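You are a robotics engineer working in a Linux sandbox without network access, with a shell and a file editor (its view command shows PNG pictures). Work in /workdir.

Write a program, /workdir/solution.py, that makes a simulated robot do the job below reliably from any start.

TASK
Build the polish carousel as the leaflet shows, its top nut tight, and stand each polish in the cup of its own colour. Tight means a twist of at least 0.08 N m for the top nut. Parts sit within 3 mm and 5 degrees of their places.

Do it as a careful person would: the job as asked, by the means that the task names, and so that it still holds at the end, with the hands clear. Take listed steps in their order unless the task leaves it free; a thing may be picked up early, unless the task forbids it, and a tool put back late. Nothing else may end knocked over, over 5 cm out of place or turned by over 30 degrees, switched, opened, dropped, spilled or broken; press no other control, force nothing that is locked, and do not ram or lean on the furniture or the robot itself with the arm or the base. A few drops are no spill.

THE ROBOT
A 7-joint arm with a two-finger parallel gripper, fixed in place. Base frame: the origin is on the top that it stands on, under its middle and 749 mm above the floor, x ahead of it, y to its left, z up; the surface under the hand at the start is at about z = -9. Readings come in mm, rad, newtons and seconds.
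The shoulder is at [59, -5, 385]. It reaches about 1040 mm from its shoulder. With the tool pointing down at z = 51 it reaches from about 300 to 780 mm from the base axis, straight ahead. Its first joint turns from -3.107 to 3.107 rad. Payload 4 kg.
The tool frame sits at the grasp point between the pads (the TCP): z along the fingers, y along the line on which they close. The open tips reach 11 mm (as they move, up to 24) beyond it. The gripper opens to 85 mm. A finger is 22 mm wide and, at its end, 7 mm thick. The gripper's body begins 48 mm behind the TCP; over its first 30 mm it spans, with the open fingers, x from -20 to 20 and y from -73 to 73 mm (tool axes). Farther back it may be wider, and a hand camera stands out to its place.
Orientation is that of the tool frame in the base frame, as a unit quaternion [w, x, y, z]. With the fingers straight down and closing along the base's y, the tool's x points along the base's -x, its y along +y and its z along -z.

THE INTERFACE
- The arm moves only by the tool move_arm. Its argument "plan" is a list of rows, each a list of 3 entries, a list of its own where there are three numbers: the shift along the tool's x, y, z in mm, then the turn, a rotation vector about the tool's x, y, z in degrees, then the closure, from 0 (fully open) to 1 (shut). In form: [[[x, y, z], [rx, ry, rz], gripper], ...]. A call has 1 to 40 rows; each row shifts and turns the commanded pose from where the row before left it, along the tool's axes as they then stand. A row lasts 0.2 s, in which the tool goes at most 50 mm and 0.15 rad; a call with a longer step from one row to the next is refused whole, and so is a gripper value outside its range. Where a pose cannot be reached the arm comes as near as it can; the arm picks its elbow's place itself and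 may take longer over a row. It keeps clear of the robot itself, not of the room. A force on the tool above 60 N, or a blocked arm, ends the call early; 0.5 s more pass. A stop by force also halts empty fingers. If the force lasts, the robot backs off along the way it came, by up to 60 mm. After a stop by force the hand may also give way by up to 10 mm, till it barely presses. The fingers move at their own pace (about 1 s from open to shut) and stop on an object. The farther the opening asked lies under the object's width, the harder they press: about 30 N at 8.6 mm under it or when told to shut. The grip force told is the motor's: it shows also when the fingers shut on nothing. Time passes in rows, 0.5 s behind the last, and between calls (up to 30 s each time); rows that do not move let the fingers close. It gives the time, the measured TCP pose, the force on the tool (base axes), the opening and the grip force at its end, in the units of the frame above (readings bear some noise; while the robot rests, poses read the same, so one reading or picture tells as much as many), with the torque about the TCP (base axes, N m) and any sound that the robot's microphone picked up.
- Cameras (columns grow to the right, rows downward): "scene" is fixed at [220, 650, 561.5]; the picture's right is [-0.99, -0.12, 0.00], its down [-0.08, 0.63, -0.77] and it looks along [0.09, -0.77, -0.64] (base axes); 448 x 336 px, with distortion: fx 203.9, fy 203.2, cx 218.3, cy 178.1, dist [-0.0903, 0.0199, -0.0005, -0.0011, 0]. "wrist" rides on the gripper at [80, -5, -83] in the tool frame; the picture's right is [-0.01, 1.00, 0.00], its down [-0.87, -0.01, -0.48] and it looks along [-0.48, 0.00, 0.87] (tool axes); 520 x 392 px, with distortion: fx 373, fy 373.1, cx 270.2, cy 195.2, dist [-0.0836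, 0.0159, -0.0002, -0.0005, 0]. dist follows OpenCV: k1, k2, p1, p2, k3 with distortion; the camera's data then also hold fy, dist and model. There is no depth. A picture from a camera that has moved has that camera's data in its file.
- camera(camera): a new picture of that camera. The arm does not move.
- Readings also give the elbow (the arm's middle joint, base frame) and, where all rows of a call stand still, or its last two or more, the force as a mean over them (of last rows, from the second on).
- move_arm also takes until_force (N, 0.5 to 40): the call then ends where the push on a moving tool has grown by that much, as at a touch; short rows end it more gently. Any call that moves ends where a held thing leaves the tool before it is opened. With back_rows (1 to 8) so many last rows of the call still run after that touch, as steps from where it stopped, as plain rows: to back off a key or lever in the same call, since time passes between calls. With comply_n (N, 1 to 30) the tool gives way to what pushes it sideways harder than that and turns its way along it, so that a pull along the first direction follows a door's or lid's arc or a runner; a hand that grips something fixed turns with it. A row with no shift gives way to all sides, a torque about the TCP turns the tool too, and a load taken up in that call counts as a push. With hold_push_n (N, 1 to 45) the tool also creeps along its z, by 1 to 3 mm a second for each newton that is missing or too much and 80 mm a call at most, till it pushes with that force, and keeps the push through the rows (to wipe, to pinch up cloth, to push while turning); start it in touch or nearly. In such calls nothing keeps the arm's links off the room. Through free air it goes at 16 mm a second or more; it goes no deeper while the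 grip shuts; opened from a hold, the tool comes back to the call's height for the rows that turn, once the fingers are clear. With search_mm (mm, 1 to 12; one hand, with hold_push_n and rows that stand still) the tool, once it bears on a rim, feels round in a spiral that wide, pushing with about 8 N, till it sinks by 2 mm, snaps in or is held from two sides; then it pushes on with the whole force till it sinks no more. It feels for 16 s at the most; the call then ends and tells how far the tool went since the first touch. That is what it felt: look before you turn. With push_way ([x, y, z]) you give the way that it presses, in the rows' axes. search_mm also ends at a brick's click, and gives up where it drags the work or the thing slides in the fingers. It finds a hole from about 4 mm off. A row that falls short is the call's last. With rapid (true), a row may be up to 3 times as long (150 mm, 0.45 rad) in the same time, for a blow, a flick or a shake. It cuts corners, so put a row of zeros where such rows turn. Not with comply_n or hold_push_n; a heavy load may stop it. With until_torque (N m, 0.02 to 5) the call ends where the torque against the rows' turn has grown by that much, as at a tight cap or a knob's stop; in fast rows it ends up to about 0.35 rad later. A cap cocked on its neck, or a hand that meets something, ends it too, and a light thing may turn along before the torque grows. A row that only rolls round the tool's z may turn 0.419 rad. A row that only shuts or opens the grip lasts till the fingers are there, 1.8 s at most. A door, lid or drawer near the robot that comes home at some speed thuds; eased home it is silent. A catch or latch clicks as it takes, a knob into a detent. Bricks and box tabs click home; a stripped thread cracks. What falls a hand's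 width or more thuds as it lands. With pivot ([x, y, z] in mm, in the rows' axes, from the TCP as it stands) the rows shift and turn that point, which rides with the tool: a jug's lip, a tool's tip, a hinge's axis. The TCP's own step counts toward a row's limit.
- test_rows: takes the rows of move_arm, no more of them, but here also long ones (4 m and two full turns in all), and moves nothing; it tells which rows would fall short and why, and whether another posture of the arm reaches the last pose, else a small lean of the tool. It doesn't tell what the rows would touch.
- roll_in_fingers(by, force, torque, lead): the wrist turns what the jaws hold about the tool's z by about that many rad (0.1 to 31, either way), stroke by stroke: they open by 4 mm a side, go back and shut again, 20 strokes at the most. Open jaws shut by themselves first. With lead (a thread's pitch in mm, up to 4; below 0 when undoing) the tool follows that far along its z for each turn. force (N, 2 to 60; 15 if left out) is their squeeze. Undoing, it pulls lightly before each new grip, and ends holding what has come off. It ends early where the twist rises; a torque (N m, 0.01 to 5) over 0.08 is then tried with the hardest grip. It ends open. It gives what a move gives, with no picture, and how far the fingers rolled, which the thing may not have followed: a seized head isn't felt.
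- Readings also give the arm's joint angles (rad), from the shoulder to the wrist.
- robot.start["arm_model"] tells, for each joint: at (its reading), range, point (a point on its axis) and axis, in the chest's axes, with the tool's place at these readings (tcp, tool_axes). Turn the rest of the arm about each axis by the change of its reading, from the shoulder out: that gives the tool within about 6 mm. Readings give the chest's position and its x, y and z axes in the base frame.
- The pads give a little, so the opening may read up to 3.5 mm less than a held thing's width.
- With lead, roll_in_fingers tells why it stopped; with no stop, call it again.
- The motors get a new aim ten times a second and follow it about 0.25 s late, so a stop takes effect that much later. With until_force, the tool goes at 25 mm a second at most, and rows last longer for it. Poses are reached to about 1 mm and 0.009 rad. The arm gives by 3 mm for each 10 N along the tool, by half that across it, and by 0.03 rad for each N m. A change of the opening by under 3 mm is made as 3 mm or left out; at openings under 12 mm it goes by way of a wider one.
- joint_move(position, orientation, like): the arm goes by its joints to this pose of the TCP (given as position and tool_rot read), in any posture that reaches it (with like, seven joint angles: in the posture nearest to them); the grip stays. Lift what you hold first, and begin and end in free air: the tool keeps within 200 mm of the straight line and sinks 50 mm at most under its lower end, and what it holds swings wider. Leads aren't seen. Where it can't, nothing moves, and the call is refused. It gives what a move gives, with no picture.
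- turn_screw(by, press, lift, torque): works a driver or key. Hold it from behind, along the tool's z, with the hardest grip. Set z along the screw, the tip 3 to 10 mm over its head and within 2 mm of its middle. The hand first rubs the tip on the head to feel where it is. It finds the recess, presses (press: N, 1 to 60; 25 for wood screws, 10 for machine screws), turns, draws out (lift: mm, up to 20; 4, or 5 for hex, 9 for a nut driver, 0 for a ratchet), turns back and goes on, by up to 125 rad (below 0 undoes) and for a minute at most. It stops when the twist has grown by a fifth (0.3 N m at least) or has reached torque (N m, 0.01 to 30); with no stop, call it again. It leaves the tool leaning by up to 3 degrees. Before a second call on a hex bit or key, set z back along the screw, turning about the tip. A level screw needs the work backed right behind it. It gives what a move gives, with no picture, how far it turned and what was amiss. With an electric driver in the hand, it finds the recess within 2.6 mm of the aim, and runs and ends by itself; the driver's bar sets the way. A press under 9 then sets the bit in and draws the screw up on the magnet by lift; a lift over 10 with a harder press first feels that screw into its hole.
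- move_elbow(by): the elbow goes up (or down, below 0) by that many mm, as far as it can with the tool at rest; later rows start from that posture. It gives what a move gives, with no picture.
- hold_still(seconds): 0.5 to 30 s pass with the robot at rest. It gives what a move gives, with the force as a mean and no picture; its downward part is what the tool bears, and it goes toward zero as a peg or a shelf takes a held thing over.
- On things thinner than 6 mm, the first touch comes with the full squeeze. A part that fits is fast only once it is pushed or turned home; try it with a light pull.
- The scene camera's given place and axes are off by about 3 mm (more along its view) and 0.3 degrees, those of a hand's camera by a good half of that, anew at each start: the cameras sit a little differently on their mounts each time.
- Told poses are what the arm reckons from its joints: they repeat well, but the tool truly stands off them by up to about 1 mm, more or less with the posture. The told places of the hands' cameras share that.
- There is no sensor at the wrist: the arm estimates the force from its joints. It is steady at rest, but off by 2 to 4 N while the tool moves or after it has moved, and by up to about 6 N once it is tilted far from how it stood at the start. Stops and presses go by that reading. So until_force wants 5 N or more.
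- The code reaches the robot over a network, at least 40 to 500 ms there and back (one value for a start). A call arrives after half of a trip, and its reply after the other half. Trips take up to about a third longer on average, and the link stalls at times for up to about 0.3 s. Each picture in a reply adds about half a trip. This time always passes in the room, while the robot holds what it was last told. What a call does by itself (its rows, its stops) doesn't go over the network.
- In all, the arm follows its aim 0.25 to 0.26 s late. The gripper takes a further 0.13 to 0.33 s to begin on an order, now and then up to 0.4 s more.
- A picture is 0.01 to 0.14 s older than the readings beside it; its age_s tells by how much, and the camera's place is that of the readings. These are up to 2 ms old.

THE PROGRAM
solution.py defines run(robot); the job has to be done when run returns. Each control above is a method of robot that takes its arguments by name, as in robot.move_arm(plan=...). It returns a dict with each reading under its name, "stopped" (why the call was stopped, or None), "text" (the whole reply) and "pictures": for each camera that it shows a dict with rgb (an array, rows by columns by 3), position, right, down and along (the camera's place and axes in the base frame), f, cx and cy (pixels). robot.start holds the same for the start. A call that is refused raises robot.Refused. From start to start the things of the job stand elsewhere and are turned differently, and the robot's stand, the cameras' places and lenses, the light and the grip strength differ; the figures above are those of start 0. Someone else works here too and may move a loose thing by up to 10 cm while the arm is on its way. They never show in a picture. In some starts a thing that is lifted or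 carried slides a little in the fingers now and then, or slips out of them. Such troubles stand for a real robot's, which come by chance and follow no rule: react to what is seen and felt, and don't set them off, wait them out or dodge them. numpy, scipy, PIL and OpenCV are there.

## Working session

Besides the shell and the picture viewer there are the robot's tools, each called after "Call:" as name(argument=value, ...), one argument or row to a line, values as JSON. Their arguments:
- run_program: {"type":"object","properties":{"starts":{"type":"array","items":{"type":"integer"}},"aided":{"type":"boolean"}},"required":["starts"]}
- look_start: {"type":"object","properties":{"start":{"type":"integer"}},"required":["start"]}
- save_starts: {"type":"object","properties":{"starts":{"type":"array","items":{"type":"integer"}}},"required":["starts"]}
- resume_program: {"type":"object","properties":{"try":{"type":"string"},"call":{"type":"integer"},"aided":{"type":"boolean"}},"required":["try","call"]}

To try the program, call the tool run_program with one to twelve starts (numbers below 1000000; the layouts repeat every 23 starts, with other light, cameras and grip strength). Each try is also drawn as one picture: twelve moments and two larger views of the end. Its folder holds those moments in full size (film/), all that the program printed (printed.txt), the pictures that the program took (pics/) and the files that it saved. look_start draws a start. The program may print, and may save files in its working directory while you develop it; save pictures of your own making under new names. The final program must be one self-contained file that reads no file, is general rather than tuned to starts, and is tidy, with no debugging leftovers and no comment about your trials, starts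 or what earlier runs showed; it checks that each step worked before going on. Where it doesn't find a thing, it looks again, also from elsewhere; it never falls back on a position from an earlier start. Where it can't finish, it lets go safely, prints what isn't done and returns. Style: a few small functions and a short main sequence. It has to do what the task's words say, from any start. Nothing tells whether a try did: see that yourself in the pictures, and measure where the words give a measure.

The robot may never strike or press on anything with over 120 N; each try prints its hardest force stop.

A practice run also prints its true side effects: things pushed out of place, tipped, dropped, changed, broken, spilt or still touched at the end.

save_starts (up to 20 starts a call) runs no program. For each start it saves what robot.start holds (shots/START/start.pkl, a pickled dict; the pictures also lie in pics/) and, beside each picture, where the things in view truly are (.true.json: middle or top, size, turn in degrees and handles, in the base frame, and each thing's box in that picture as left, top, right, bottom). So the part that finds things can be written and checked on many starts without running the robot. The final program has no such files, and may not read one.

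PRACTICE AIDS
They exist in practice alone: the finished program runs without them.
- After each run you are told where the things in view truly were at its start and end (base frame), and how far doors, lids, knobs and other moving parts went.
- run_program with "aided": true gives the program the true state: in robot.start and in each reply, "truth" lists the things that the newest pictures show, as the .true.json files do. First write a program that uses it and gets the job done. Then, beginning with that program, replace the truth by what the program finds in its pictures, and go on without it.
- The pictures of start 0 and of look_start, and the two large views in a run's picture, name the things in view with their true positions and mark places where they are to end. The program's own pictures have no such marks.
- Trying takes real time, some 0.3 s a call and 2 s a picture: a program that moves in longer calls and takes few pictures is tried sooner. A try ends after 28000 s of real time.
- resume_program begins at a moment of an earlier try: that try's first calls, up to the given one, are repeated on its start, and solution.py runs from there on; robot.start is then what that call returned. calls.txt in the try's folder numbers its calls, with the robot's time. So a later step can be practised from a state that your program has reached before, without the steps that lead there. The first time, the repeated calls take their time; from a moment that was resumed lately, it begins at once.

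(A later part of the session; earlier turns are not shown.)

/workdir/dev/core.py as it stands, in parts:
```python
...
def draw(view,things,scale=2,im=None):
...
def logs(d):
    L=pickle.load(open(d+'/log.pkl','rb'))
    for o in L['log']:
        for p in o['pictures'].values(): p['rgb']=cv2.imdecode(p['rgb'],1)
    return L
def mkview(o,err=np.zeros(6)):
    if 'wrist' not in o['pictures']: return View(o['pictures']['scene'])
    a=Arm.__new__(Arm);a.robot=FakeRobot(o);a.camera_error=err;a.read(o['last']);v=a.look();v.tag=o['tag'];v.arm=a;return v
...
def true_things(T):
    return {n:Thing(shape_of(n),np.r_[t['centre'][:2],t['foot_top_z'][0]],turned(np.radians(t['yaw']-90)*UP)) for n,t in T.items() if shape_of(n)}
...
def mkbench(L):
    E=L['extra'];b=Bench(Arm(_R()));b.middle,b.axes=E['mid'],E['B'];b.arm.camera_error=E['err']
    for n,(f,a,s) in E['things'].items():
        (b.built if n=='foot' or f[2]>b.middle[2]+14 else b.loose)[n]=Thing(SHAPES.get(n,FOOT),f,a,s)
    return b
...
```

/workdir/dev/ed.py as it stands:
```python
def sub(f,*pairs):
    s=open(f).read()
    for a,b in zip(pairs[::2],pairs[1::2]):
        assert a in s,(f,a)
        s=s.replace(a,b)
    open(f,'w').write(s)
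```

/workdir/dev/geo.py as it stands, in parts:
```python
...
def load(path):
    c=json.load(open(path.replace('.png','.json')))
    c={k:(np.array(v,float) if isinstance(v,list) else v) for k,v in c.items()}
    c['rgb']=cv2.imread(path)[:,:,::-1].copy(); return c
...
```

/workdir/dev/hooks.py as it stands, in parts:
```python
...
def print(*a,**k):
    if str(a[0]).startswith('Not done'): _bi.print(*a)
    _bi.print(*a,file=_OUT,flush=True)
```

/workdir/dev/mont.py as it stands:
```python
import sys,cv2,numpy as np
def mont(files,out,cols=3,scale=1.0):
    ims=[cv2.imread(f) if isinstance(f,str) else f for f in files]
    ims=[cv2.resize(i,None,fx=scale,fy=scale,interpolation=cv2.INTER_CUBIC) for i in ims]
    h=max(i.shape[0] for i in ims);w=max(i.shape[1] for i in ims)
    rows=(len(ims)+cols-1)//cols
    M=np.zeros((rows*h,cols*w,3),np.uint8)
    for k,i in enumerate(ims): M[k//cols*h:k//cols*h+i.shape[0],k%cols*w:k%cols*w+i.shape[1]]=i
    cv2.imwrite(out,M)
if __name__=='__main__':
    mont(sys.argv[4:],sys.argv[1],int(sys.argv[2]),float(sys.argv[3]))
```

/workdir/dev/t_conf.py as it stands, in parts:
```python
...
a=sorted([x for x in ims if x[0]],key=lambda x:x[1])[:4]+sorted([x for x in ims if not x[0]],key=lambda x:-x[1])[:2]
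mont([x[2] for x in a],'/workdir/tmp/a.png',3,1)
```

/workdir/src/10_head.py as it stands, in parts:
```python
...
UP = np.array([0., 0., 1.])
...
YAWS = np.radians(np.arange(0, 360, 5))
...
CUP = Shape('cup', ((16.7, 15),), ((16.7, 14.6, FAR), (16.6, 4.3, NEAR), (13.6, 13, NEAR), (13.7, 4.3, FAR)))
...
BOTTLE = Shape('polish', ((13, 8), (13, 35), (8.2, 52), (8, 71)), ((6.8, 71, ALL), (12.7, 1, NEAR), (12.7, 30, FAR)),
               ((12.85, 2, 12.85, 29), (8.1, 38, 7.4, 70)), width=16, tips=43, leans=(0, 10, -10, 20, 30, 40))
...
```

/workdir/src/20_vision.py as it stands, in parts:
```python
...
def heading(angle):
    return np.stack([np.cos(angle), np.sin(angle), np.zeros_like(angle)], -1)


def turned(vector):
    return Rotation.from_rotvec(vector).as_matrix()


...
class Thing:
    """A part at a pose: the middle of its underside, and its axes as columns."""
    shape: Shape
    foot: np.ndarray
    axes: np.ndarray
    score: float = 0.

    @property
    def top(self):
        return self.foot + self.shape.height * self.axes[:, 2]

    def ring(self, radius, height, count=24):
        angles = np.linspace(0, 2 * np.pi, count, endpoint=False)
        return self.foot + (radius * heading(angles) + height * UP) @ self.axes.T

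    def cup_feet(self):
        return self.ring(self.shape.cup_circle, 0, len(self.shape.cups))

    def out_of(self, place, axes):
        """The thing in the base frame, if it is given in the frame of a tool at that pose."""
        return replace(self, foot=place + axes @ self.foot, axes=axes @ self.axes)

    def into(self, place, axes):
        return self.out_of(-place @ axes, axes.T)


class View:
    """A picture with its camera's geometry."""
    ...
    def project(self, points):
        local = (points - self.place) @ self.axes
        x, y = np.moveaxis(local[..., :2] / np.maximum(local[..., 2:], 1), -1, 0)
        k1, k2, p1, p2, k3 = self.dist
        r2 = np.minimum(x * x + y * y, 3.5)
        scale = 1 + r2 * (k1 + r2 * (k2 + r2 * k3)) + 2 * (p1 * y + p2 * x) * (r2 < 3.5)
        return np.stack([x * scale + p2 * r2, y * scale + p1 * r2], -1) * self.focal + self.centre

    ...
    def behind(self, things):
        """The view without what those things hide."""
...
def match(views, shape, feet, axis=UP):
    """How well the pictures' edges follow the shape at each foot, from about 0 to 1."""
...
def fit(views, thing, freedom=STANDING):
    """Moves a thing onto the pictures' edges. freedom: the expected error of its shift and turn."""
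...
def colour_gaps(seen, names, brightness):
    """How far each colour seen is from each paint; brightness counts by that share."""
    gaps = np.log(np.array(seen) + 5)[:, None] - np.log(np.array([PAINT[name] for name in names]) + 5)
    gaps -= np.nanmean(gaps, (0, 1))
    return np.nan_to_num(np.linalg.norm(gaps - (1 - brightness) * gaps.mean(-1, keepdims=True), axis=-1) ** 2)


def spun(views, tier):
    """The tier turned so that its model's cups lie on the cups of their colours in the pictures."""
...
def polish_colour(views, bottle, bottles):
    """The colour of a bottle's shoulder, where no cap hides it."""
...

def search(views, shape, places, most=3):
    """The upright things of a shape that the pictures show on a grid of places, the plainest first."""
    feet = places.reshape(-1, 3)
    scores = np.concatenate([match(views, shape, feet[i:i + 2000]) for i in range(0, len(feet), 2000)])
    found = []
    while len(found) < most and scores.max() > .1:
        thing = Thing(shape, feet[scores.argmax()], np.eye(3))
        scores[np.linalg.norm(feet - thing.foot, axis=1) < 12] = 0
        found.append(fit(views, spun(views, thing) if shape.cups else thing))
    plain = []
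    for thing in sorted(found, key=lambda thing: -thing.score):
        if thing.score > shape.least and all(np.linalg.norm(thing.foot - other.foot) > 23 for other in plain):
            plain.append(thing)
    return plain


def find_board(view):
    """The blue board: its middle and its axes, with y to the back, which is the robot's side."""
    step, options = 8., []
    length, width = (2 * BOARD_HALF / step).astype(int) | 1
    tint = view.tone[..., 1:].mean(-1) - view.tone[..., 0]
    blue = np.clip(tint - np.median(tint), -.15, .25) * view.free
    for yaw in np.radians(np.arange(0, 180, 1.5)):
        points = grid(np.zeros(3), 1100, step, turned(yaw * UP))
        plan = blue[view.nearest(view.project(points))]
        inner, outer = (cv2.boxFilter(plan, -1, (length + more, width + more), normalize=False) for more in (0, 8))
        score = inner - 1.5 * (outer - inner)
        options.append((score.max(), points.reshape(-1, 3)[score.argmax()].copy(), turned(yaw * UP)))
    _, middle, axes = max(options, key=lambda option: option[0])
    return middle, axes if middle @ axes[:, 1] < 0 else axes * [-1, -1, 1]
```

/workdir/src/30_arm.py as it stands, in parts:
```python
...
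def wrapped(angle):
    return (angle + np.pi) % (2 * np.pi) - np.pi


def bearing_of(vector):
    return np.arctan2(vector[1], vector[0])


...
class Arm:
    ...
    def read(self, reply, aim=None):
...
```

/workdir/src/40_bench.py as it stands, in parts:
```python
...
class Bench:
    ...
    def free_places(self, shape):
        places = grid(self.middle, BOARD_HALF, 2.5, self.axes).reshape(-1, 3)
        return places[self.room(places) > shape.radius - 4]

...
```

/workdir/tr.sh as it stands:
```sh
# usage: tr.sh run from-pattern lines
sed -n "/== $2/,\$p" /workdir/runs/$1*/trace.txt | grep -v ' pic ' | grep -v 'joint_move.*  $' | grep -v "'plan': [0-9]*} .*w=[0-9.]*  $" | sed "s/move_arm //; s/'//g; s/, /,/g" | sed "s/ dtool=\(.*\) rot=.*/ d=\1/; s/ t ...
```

```bash
cd /workdir; f(){ sed "s/move_arm //; s/'//g; s/, /,/g; s/; the commanded.*//" | cut -c1-170; }; grep -B3 -A4 'left the tool;.* $\|left the tool.*heard' runs/025_start11[25]/trace.txt -h | f; echo; grep -B12 -A12 '#102 ' runs/025_start118/trace.txt | f; grep 'TRUE \(brown\|grey\)' runs/025_start112/trace.txt; sed -n '/== carry_over bearing/,/== release/p' runs/025_start117/trace.txt | f; grep 'TRUE spacer' runs/025_start117/trace.txt
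```

```text
    refit polish S s=0.49 at=[429.4,350.8,3.9] dtool=[0.3,-0.0,0.0] rot=[-0.0,0.0,0.0] local=[-0.6,0.1,66.7]
  #282 {plan: 1} t=630.7 p=[429.9,351.3,70.5] F=[0.8,2.2,0.1] Mz=0.01 w=16.0  
== carry_over brown
  #283 {plan: 5} t=632.5 p=[429.6,350.2,261.3] F=[1.1,1.5,0.5] Mz=-0.04 w=5.2 stopped in row 5: the held thing left the tool
TROUBLE stopped in row 5: the held thing left the tool
build_in brown - stopped in row 5: the held thing left the tool
== let_go
== release
--
    refit polish S s=0.49 at=[501.5,276.0,3.9] dtool=[0.2,0.1,-0.0] rot=[0.0,0.0,0.0] local=[-0.5,0.6,67.0]
  #499 {plan: 1} t=1002.5 p=[501.9,276.7,71.2] F=[-0.2,1.1,1.9] Mz=0.01 w=16.0  
== carry_over grey
  #500 {plan: 5} t=1003.9 p=[501.8,275.7,220.4] F=[-0.1,-0.5,1.1] Mz=-0.07 w=5.2 stopped in row 4: the held thing left the tool
TROUBLE stopped in row 4: the held thing left the tool
build_in grey - stopped in row 4: the held thing left the tool
== let_go
== release
--
    refit polish S s=0.54 at=[365.9,323.3,9.0] dtool=[-0.4,-0.3,0.0] rot=[-0.0,0.0,-0.0] local=[-0.3,0.0,67.6]
  #470 {plan: 1} t=1017.1 p=[366.1,323.7,76.8] F=[-0.3,0.0,0.9] Mz=0.0 w=15.9  
== carry_over orange
  #471 {plan: 5} t=1018.6 p=[366.5,322.9,226.2] F=[-0.1,0.6,-1.0] Mz=0.1 w=6.7 stopped in row 4: the held thing left the tool
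TROUBLE stopped in row 4: the held thing left the tool
build_in orange - stopped in row 4: the held thing left the tool
== let_go
== release

  #90 {plan: 1} t=177.9 p=[526.6,19.1,153.2] F=[-5.3,1.0,44.1] Mz=-0.05 w=17.9  
  #91 {plan: 1} t=179.6 p=[524.9,18.8,138.8] F=[-2.2,0.2,24.0] Mz=0.02 w=26.9  
  #92 {plan: 1} t=181.0 p=[525.3,19.3,135.2] F=[-3.8,2.8,25.4] Mz=-0.08 w=12.0  
  #93 {plan: 1} t=182.3 p=[525.6,20.0,130.2] F=[-2.2,2.1,23.3] Mz=0.02 w=12.0  
  #94 {plan: 1} t=183.6 p=[525.4,19.9,127.4] F=[-2.4,3.4,24.1] Mz=-0.02 w=14.3  
  #95 {plan: 1} t=184.5 p=[525.7,20.8,123.1] F=[-2.7,2.4,23.8] Mz=0.08 w=14.8  
  #96 {plan: 1} t=185.3 p=[525.7,20.3,119.4] F=[-4.7,3.2,26.6] Mz=0.09 w=14.8  
  #97 {plan: 1} t=186.2 p=[525.7,20.4,115.8] F=[-3.7,3.1,24.0] Mz=-0.01 w=14.8  
  #98 {plan: 1} t=187.0 p=[525.7,19.0,111.4] F=[-3.1,3.0,24.2] Mz=-0.05 w=14.3  
  #99 {plan: 1} t=187.8 p=[525.8,18.2,107.0] F=[-3.4,0.5,25.2] Mz=0.11 w=14.3  
  #100 {plan: 1} t=188.7 p=[525.5,18.0,104.1] F=[-2.5,0.2,25.9] Mz=0.05 w=14.3  
  #101 {plan: 1} t=189.5 p=[525.5,19.4,99.9] F=[-3.1,1.2,23.5] Mz=0.1 w=14.3  
  #102 {plan: 4} t=190.9 p=[526.4,19.6,106.2] F=[-0.8,0.8,-0.9] Mz=-0.09 w=16.8 stopped in row 4: the held thing left the tool
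TROUBLE stopped in row 4: the held thing left the tool
build_in bearing - stopped in row 4: the held thing left the tool
== let_go
  #103 {plan: 2} t=192.1 p=[526.8,19.8,194.1] F=[0.3,1.3,-1.9] Mz=-0.09 w=16.8  
== inspect
  #104 {plan: 1} t=194.0 p=[526.3,19.8,193.7] F=[0.3,1.6,-2.0] Mz=-0.07 w=85.1  
  #105 joint_move {like: [0.2,0.61,0.0,1.54,0.16,1.09,-2.24]} t=201.4 p=[534.2,48.0,249.6] F=[-0.3,1.6,-1.3] Mz=-0.05 w=85.1  
  #106 {plan: 1} t=202.3 p=[534.1,47.9,250.8] F=[-0.4,2.5,-0.9] Mz=-0.16 w=85.1  
      TRUE bronze bearing [527.0,19.0,71.0] d 92 tilt 1
  #107 pic 19 wrist
  #108 joint_move {like: [0.03,0.39,0.0,1.95,-0.0,0.62,0.01]} t=210.0 p=[498.5,14.2,250.0] F=[-1.1,1.7,-2.1] Mz=-0.18 w=85.1  
  #109 {plan: 1} t=210.9 p=[498.5,14.3,250.2] F=[-2.0,1.0,-0.7] Mz=-0.14 w=85.1  
      TRUE brown [382.0, 315.0, 17.0] d 63 tilt 90
      TRUE grey [451.0, 224.0, 17.0] d 75 tilt 90
== carry_over bearing
  #67 {plan: 4} t=148.0 p=[843.5,-55.3,185.5] F=[-2.0,1.7,-1.7] Mz=-0.15 w=39.3  
  #68 joint_move {like: [0.23,0.52,0.0,2.28,-0.09,-0.19,0.06]} t=151.9 p=[518.6,102.3,186.1] F=[0.5,2.6,-1.7] Mz=-0.29 w=39.3  
  #69 {plan: 1} t=152.6 p=[517.7,102.7,179.9] F=[0.1,2.7,-1.6] Mz=-0.2 w=39.3  
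      TRUE bronze bearing [527.0,105.0,156.0] d 389 tilt 0
  #70 pic 18 wrist
      INHAND [ 2.6 -0.4  3.6] 0
    fit bearing S s=0.21 at=[521.9,104.0,152.1] dtool=[0.0,-0.3,0.0] rot=[0.0,0.0,-0.0] local=[-10.2,-0.5,26.3]
    refit foot S s=0.72 at=[522.3,102.9,3.7] dtool=[-0.5,0.4,-0.3] rot=[0.0,0.0,-0.0] local=[-84.3,0.7,154.8]
== lower bearing
  #71 {plan: 2} t=153.8 p=[518.4,101.9,165.1] F=[-0.4,4.6,-1.9] Mz=-0.24 w=39.3  
  #72 {plan: 40,until_force: 8} t=155.6 p=[518.3,101.2,155.7] F=[0.4,3.7,-3.2] Mz=-0.32 w=39.3 stopped in row 6: TOUCH 
  #73 {plan: 38,until_force: 8} t=156.8 p=[518.3,101.1,154.3] F=[-0.1,3.8,-2.6] Mz=-0.34 w=39.3 stopped in row 3: TOUCH 
  #74 {plan: 5,hold_push_n: 10,search_mm: 4,push_way: [-0.5,-0.0,0.86]} t=159.9 p=[515.9,101.2,142.0] F=[-1.8,3.7,-2.3] Mz=-0.29 w=39.3 stopped in row 5: it sank and bear
  #75 {plan: 33,until_force: 8} t=161.1 p=[516.0,101.2,142.0] F=[-1.5,3.8,-2.4] Mz=-0.25 w=39.3 stopped in row 3: TOUCH 
  #76 {plan: 1} t=161.8 p=[516.0,101.2,142.0] F=[-1.3,3.8,-2.5] Mz=-0.27 w=39.3  
== release
      TRUE spacer sleeve [825.0, -41.0, 21.0] d 62 tilt 0
      TRUE spacer sleeve [828.0, -44.0, 21.0] d 4 tilt 0
      TRUE spacer sleeve [524.0, 102.0, 169.0] d 368 tilt 0
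      TRUE spacer sleeve [524.0, 104.0, 72.0] d 97 tilt 0
```

```bash
cd /workdir; cat > dev/t_spun.py <<'E'
import sys;sys.path.insert(0,'/workdir/dev')
from core import *
import core
M=[]
def spun2(views, tier):
    count = len(tier.shape.cups)
    angles = np.arange(count * 45) * 2 * np.pi / (count * 45)
    scores = match(views, CUP, tier.foot + tier.shape.cup_circle * heading(angles))
    angles = angles[scores.reshape(count, -1).sum(0).argmax()::45]
    colours = []
    for foot in tier.foot + tier.shape.cup_circle * heading(angles):
        pixels = np.vstack([view.colours(Thing(CUP, foot, np.eye(3)).ring(15.2, 10)) for view in views])
        colours.append(np.percentile(pixels, 35, 0) if len(pixels) > 8 else np.full(3, np.nan))
    gaps = colour_gaps(colours, tier.shape.cups, .4)
    c=np.array([np.roll(gaps, -i, 0).trace() for i in range(count)])
    return np.degrees(wrapped(angles[c.argmin()]-bearing_of(tier.axes[:,0]))),*np.sort(c)[:2]
for d in sys.argv[1:]:
    L=logs(d);lg=L['log'];E=L['extra'];ins=[o for o in lg if o['tag']=='inspect'];tr={};seen=set()
    for k in range(0,len(ins),3):
        tr={t['name']:t for o in ins[k:k+3] for t in o['truth']}
        T=[t for t in true_things(tr).values() if t.foot[2]>E['mid'][2]+14]
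        if len(T) in seen or len(T)<4: continue
        seen.add(len(T));vs=[mkview(o,E['err']) for o in ins[k:k+3]]
        print(d[-3:],len(T),[np.array(spun2([v.behind([x for x in T if x.foot[2]>t.foot[2]+20]) for v in vs],t)) for t in T if t.shape.cups])
E
python dev/t_spun.py runs/025* runs/024*
```

```text
111 16 [array([0.  , 1.  , 2.45])]
112 5 [array([0.  , 0.29, 2.22]), array([0.6 , 0.06, 0.61])]
112 6 [array([0.  , 0.37, 2.29]), array([-0.4 ,  0.12,  0.54])]
112 14 [array([0.  , 0.54, 1.74]), array([0.2 , 0.12, 0.53])]
113 16 [array([0.  , 0.77, 2.06])]
114 16 [array([1.  , 0.96, 2.42])]
115 15 [array([-1. ,  1. ,  1.8])]
116 16 [array([-1.  ,  1.06,  2.  ])]
117 16 [array([0.  , 0.81, 1.81])]
118 16 [array([0.  , 0.87, 1.72])]
105 9 [array([-1.  ,  0.66,  2.29])]
105 15 [array([0.  , 0.73, 1.92])]
```

```bash
cd /workdir; python - <<'E'
import sys;sys.path.insert(0,'/workdir/dev')
from ed import sub
s=open('src/20_vision.py').read()
a,b=s.index('def search'),s.index('def find_board')
s=s[:a]+'''def search(views, shape, places, most=3, lying=False):
    """The things of a shape that the pictures show on a grid of places, the plainest first."""
    all_axes = [turned(yaw * UP) @ turned([0, np.pi / 2, 0]) for yaw in YAWS[::2]] if lying else [np.eye(3)]
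    middles = places.reshape(-1, 3) + (shape.radius if lying else shape.height / 2) * UP
    scores = np.array([np.concatenate([match(views, shape, some - shape.height / 2 * axes[:, 2], axes[:, 2])
                                       for some in np.array_split(middles, 20)]) for axes in all_axes])
    found, plain = [], []
    while len(found) < most and scores.max(initial=0) > .1:
        i, j = np.unravel_index(scores.argmax(), scores.shape)
        scores[:, np.linalg.norm(middles - middles[j], axis=1) < (5 if lying else 12)] = 0
        thing = Thing(shape, middles[j] - shape.height / 2 * all_axes[i][:, 2], all_axes[i])
        found.append(fit(views, spun(views, thing) if shape.cups else thing))
    for thing in sorted(found, key=lambda thing: -thing.score):
        if thing.score > shape.least and all(np.linalg.norm(thing.middle - other.middle) > 23 for other in plain):
            plain.append(thing)
    return plain


'''+s[b:]
s=s.replace('''    def ring(self, radius''','''    @property
    def middle(self):
        return (self.foot + self.top) / 2

    @property
    def lies(self):
        return self.axes[2, 2] < .5

    def ring(self, radius''')
open('src/20_vision.py','w').write(s)
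E
cat > dev/t_lying.py <<'E'
import sys;sys.path.insert(0,'/workdir/dev')
from core import *
ims=[]
for d,ks in (('runs/025_start112',(1,3,5,7)),('runs/025_start115',(1,2))):
    L=logs(d);lg=L['log'];E=L['extra'];ins=[o for o in lg if o['tag']=='survey']
    for k in ks:
        tr={t['name']:t for o in lg if o['n']<=ins[7*k+6]['n'] for t in o['truth']}
        b=mkbench(L);b.built={'foot':b.built['foot']};b.loose={}
        for n,t in true_things(tr).items():
            if tr[n]['tilt']<20: (b.built if t.foot[2]>b.middle[2]+14 else b.loose)[n]=t
        vs=[mkview(o,E['err']).behind(b.built.values()).behind(b.loose.values()) for o in ins[7*k:7*k+7]]
        t=time.time();pl=b.free_places(BOTTLE)[::2]
        f=search(vs,replace(BOTTLE,least=0),pl,16,True)
        print(round(time.time()-t),[(x['name'][:5],x['centre']) for x in tr.values() if x['tilt']>20],[(x.middle.round(1),round(float(x.score),2),polish_colour(vs,x,[x])) for x in f[:4]])
        v=min(vs,key=lambda v:np.linalg.norm(v.project(f[0].middle)-v.centre));im=draw(v,f[:3],3);c=(v.project(f[0].middle)*3).astype(int);ims.append(cv2.getRectSubPix(im,(500,400),tuple(map(float,c))))
mont(ims,'/workdir/tmp/a.png',3,1)
E
python dev/t_lying.py
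```

```text
30 [('brown', [382.0, 315.0, 17.0])] [(array([381.7, 315.1,  16.9]), 0.49, array([93.39, 62.08, 45.25], dtype=float32)), (array([420.9, 342. ,  16.9]), 0.39, array([39.94, 35.15, 27.04], dtype=float32)), (array([347. , 366.6,  16.9]), 0.26, array([33.52, 34.46, 32.55], dtype=float32)), (array([319.9, 193. ,  16.9]), 0.23, array([49.66, 52.02, 45.7 ], dtype=float32))]
29 [('brown', [382.0, 315.0, 17.0])] [(array([891. , -99.1,  16.9]), 0.34, array([ 94.88, 101.25,  90.62], dtype=float32)), (array([370. , 308. ,  16.9]), 0.33, array([82.92, 69.87, 56.57], dtype=float32)), (array([241.4, 351.4,  16.9]), 0.31, array([64.47, 64.87, 56.82], dtype=float32)), (array([864.3, -65. ,  16.9]), 0.3, array([83.01, 90.66, 85.77], dtype=float32))]
31 [('brown', [382.0, 315.0, 17.0])] [(array([381.8, 315.1,  16.9]), 0.47, array([95.37, 63.38, 46.29], dtype=float32)), (array([420.8, 342.1,  16.9]), 0.38, array([38.37, 34.33, 27.19], dtype=float32)), (array([262.9, 355.2,  16.9]), 0.29, array([45.72, 48.49, 44.09], dtype=float32)), (array([347.6, 366.5,  16.9]), 0.24, array([32.88, 33.84, 31.95], dtype=float32))]
36 [('grey ', [451.0, 224.0, 17.0]), ('brown', [382.0, 315.0, 17.0])] [(array([381.6, 315. ,  16.9]), 0.57, array([86.58, 52.25, 33.43], dtype=float32)), (array([425.5, 198.9,  16.9]), 0.36, array([114.15, 122.  , 113.  ], dtype=float32)), (array([447.7, 225.3,  16.9]), 0.35, array([109.24, 104.4 ,  88.26], dtype=float32)), (array([407.4, 216.1,  16.9]), 0.29, array([92.31, 97.6 , 90.15], dtype=float32))]
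36 [('orang', [330.0, 279.0, 22.0])] [(array([330.7, 278.7,  22. ]), 0.45, array([206.76, 143.94, 100.26], dtype=float32)), (array([360.7, 315.7,  22. ]), 0.27, array([59.66, 51.67, 44.88], dtype=float32)), (array([ 787.1, -161.3,   22. ]), 0.26, array([86.68, 88.9 , 87.41], dtype=float32)), (array([267.8, 401.4,  22. ]), 0.25, array([87.  , 86.26, 81.48], dtype=float32))]
36 [('orang', [330.0, 279.0, 22.0])] [(array([330.4, 279. ,  22. ]), 0.54, array([207.32, 133.09,  76.45], dtype=float32)), (array([ 787.3, -166.4,   22. ]), 0.29, array([93.65, 93.91, 89.84], dtype=float32)), (array([ 818.1, -134. ,   22. ]), 0.29, array([91.33, 90.74, 87.08], dtype=float32)), (array([360. , 316.5,  22. ]), 0.29, array([65.45, 56.37, 47.48], dtype=float32))]
```

View /workdir/tmp/a.png

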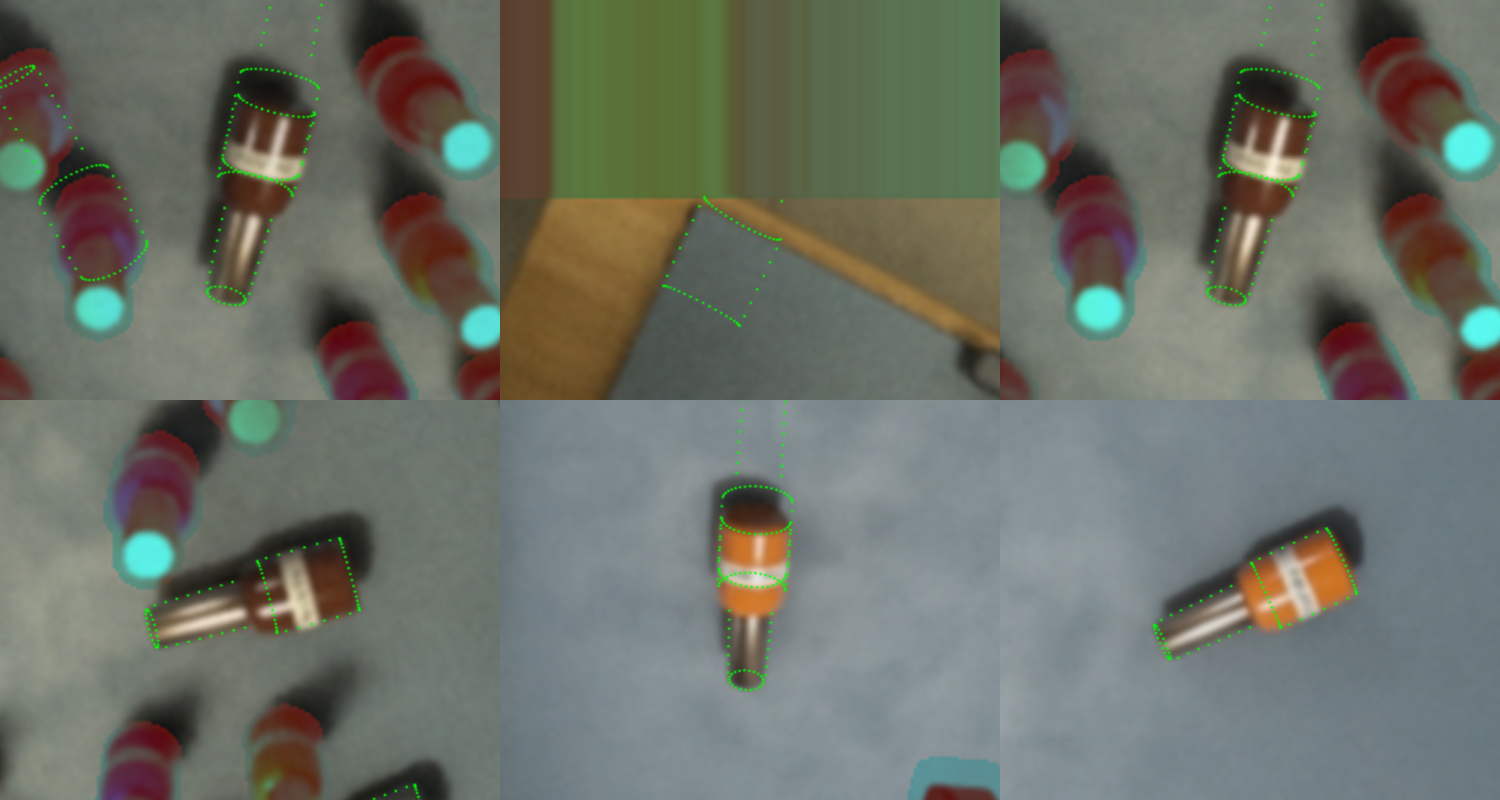

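```bash
cd /workdir; python - <<'E'
import sys;sys.path.insert(0,'/workdir/dev')
from core import *
ims=[]
for n in range(0,23,2):
    s=pickle.load(open(f'shots/{n}/start.pkl','rb'));v=View(s['pictures']['scene']);m,a=find_board(v)
    im=s['pictures']['scene']['rgb'][:,:,::-1].copy();c=v.project(m)
    ims.append(cv2.resize(cv2.getRectSubPix(im,(300,240),(float(c[0]),float(c[1]-10))),None,fx=1.25,fy=1.25))
mont(ims,'tmp/a.png',4,1)
E
```

```text
(no output)
```

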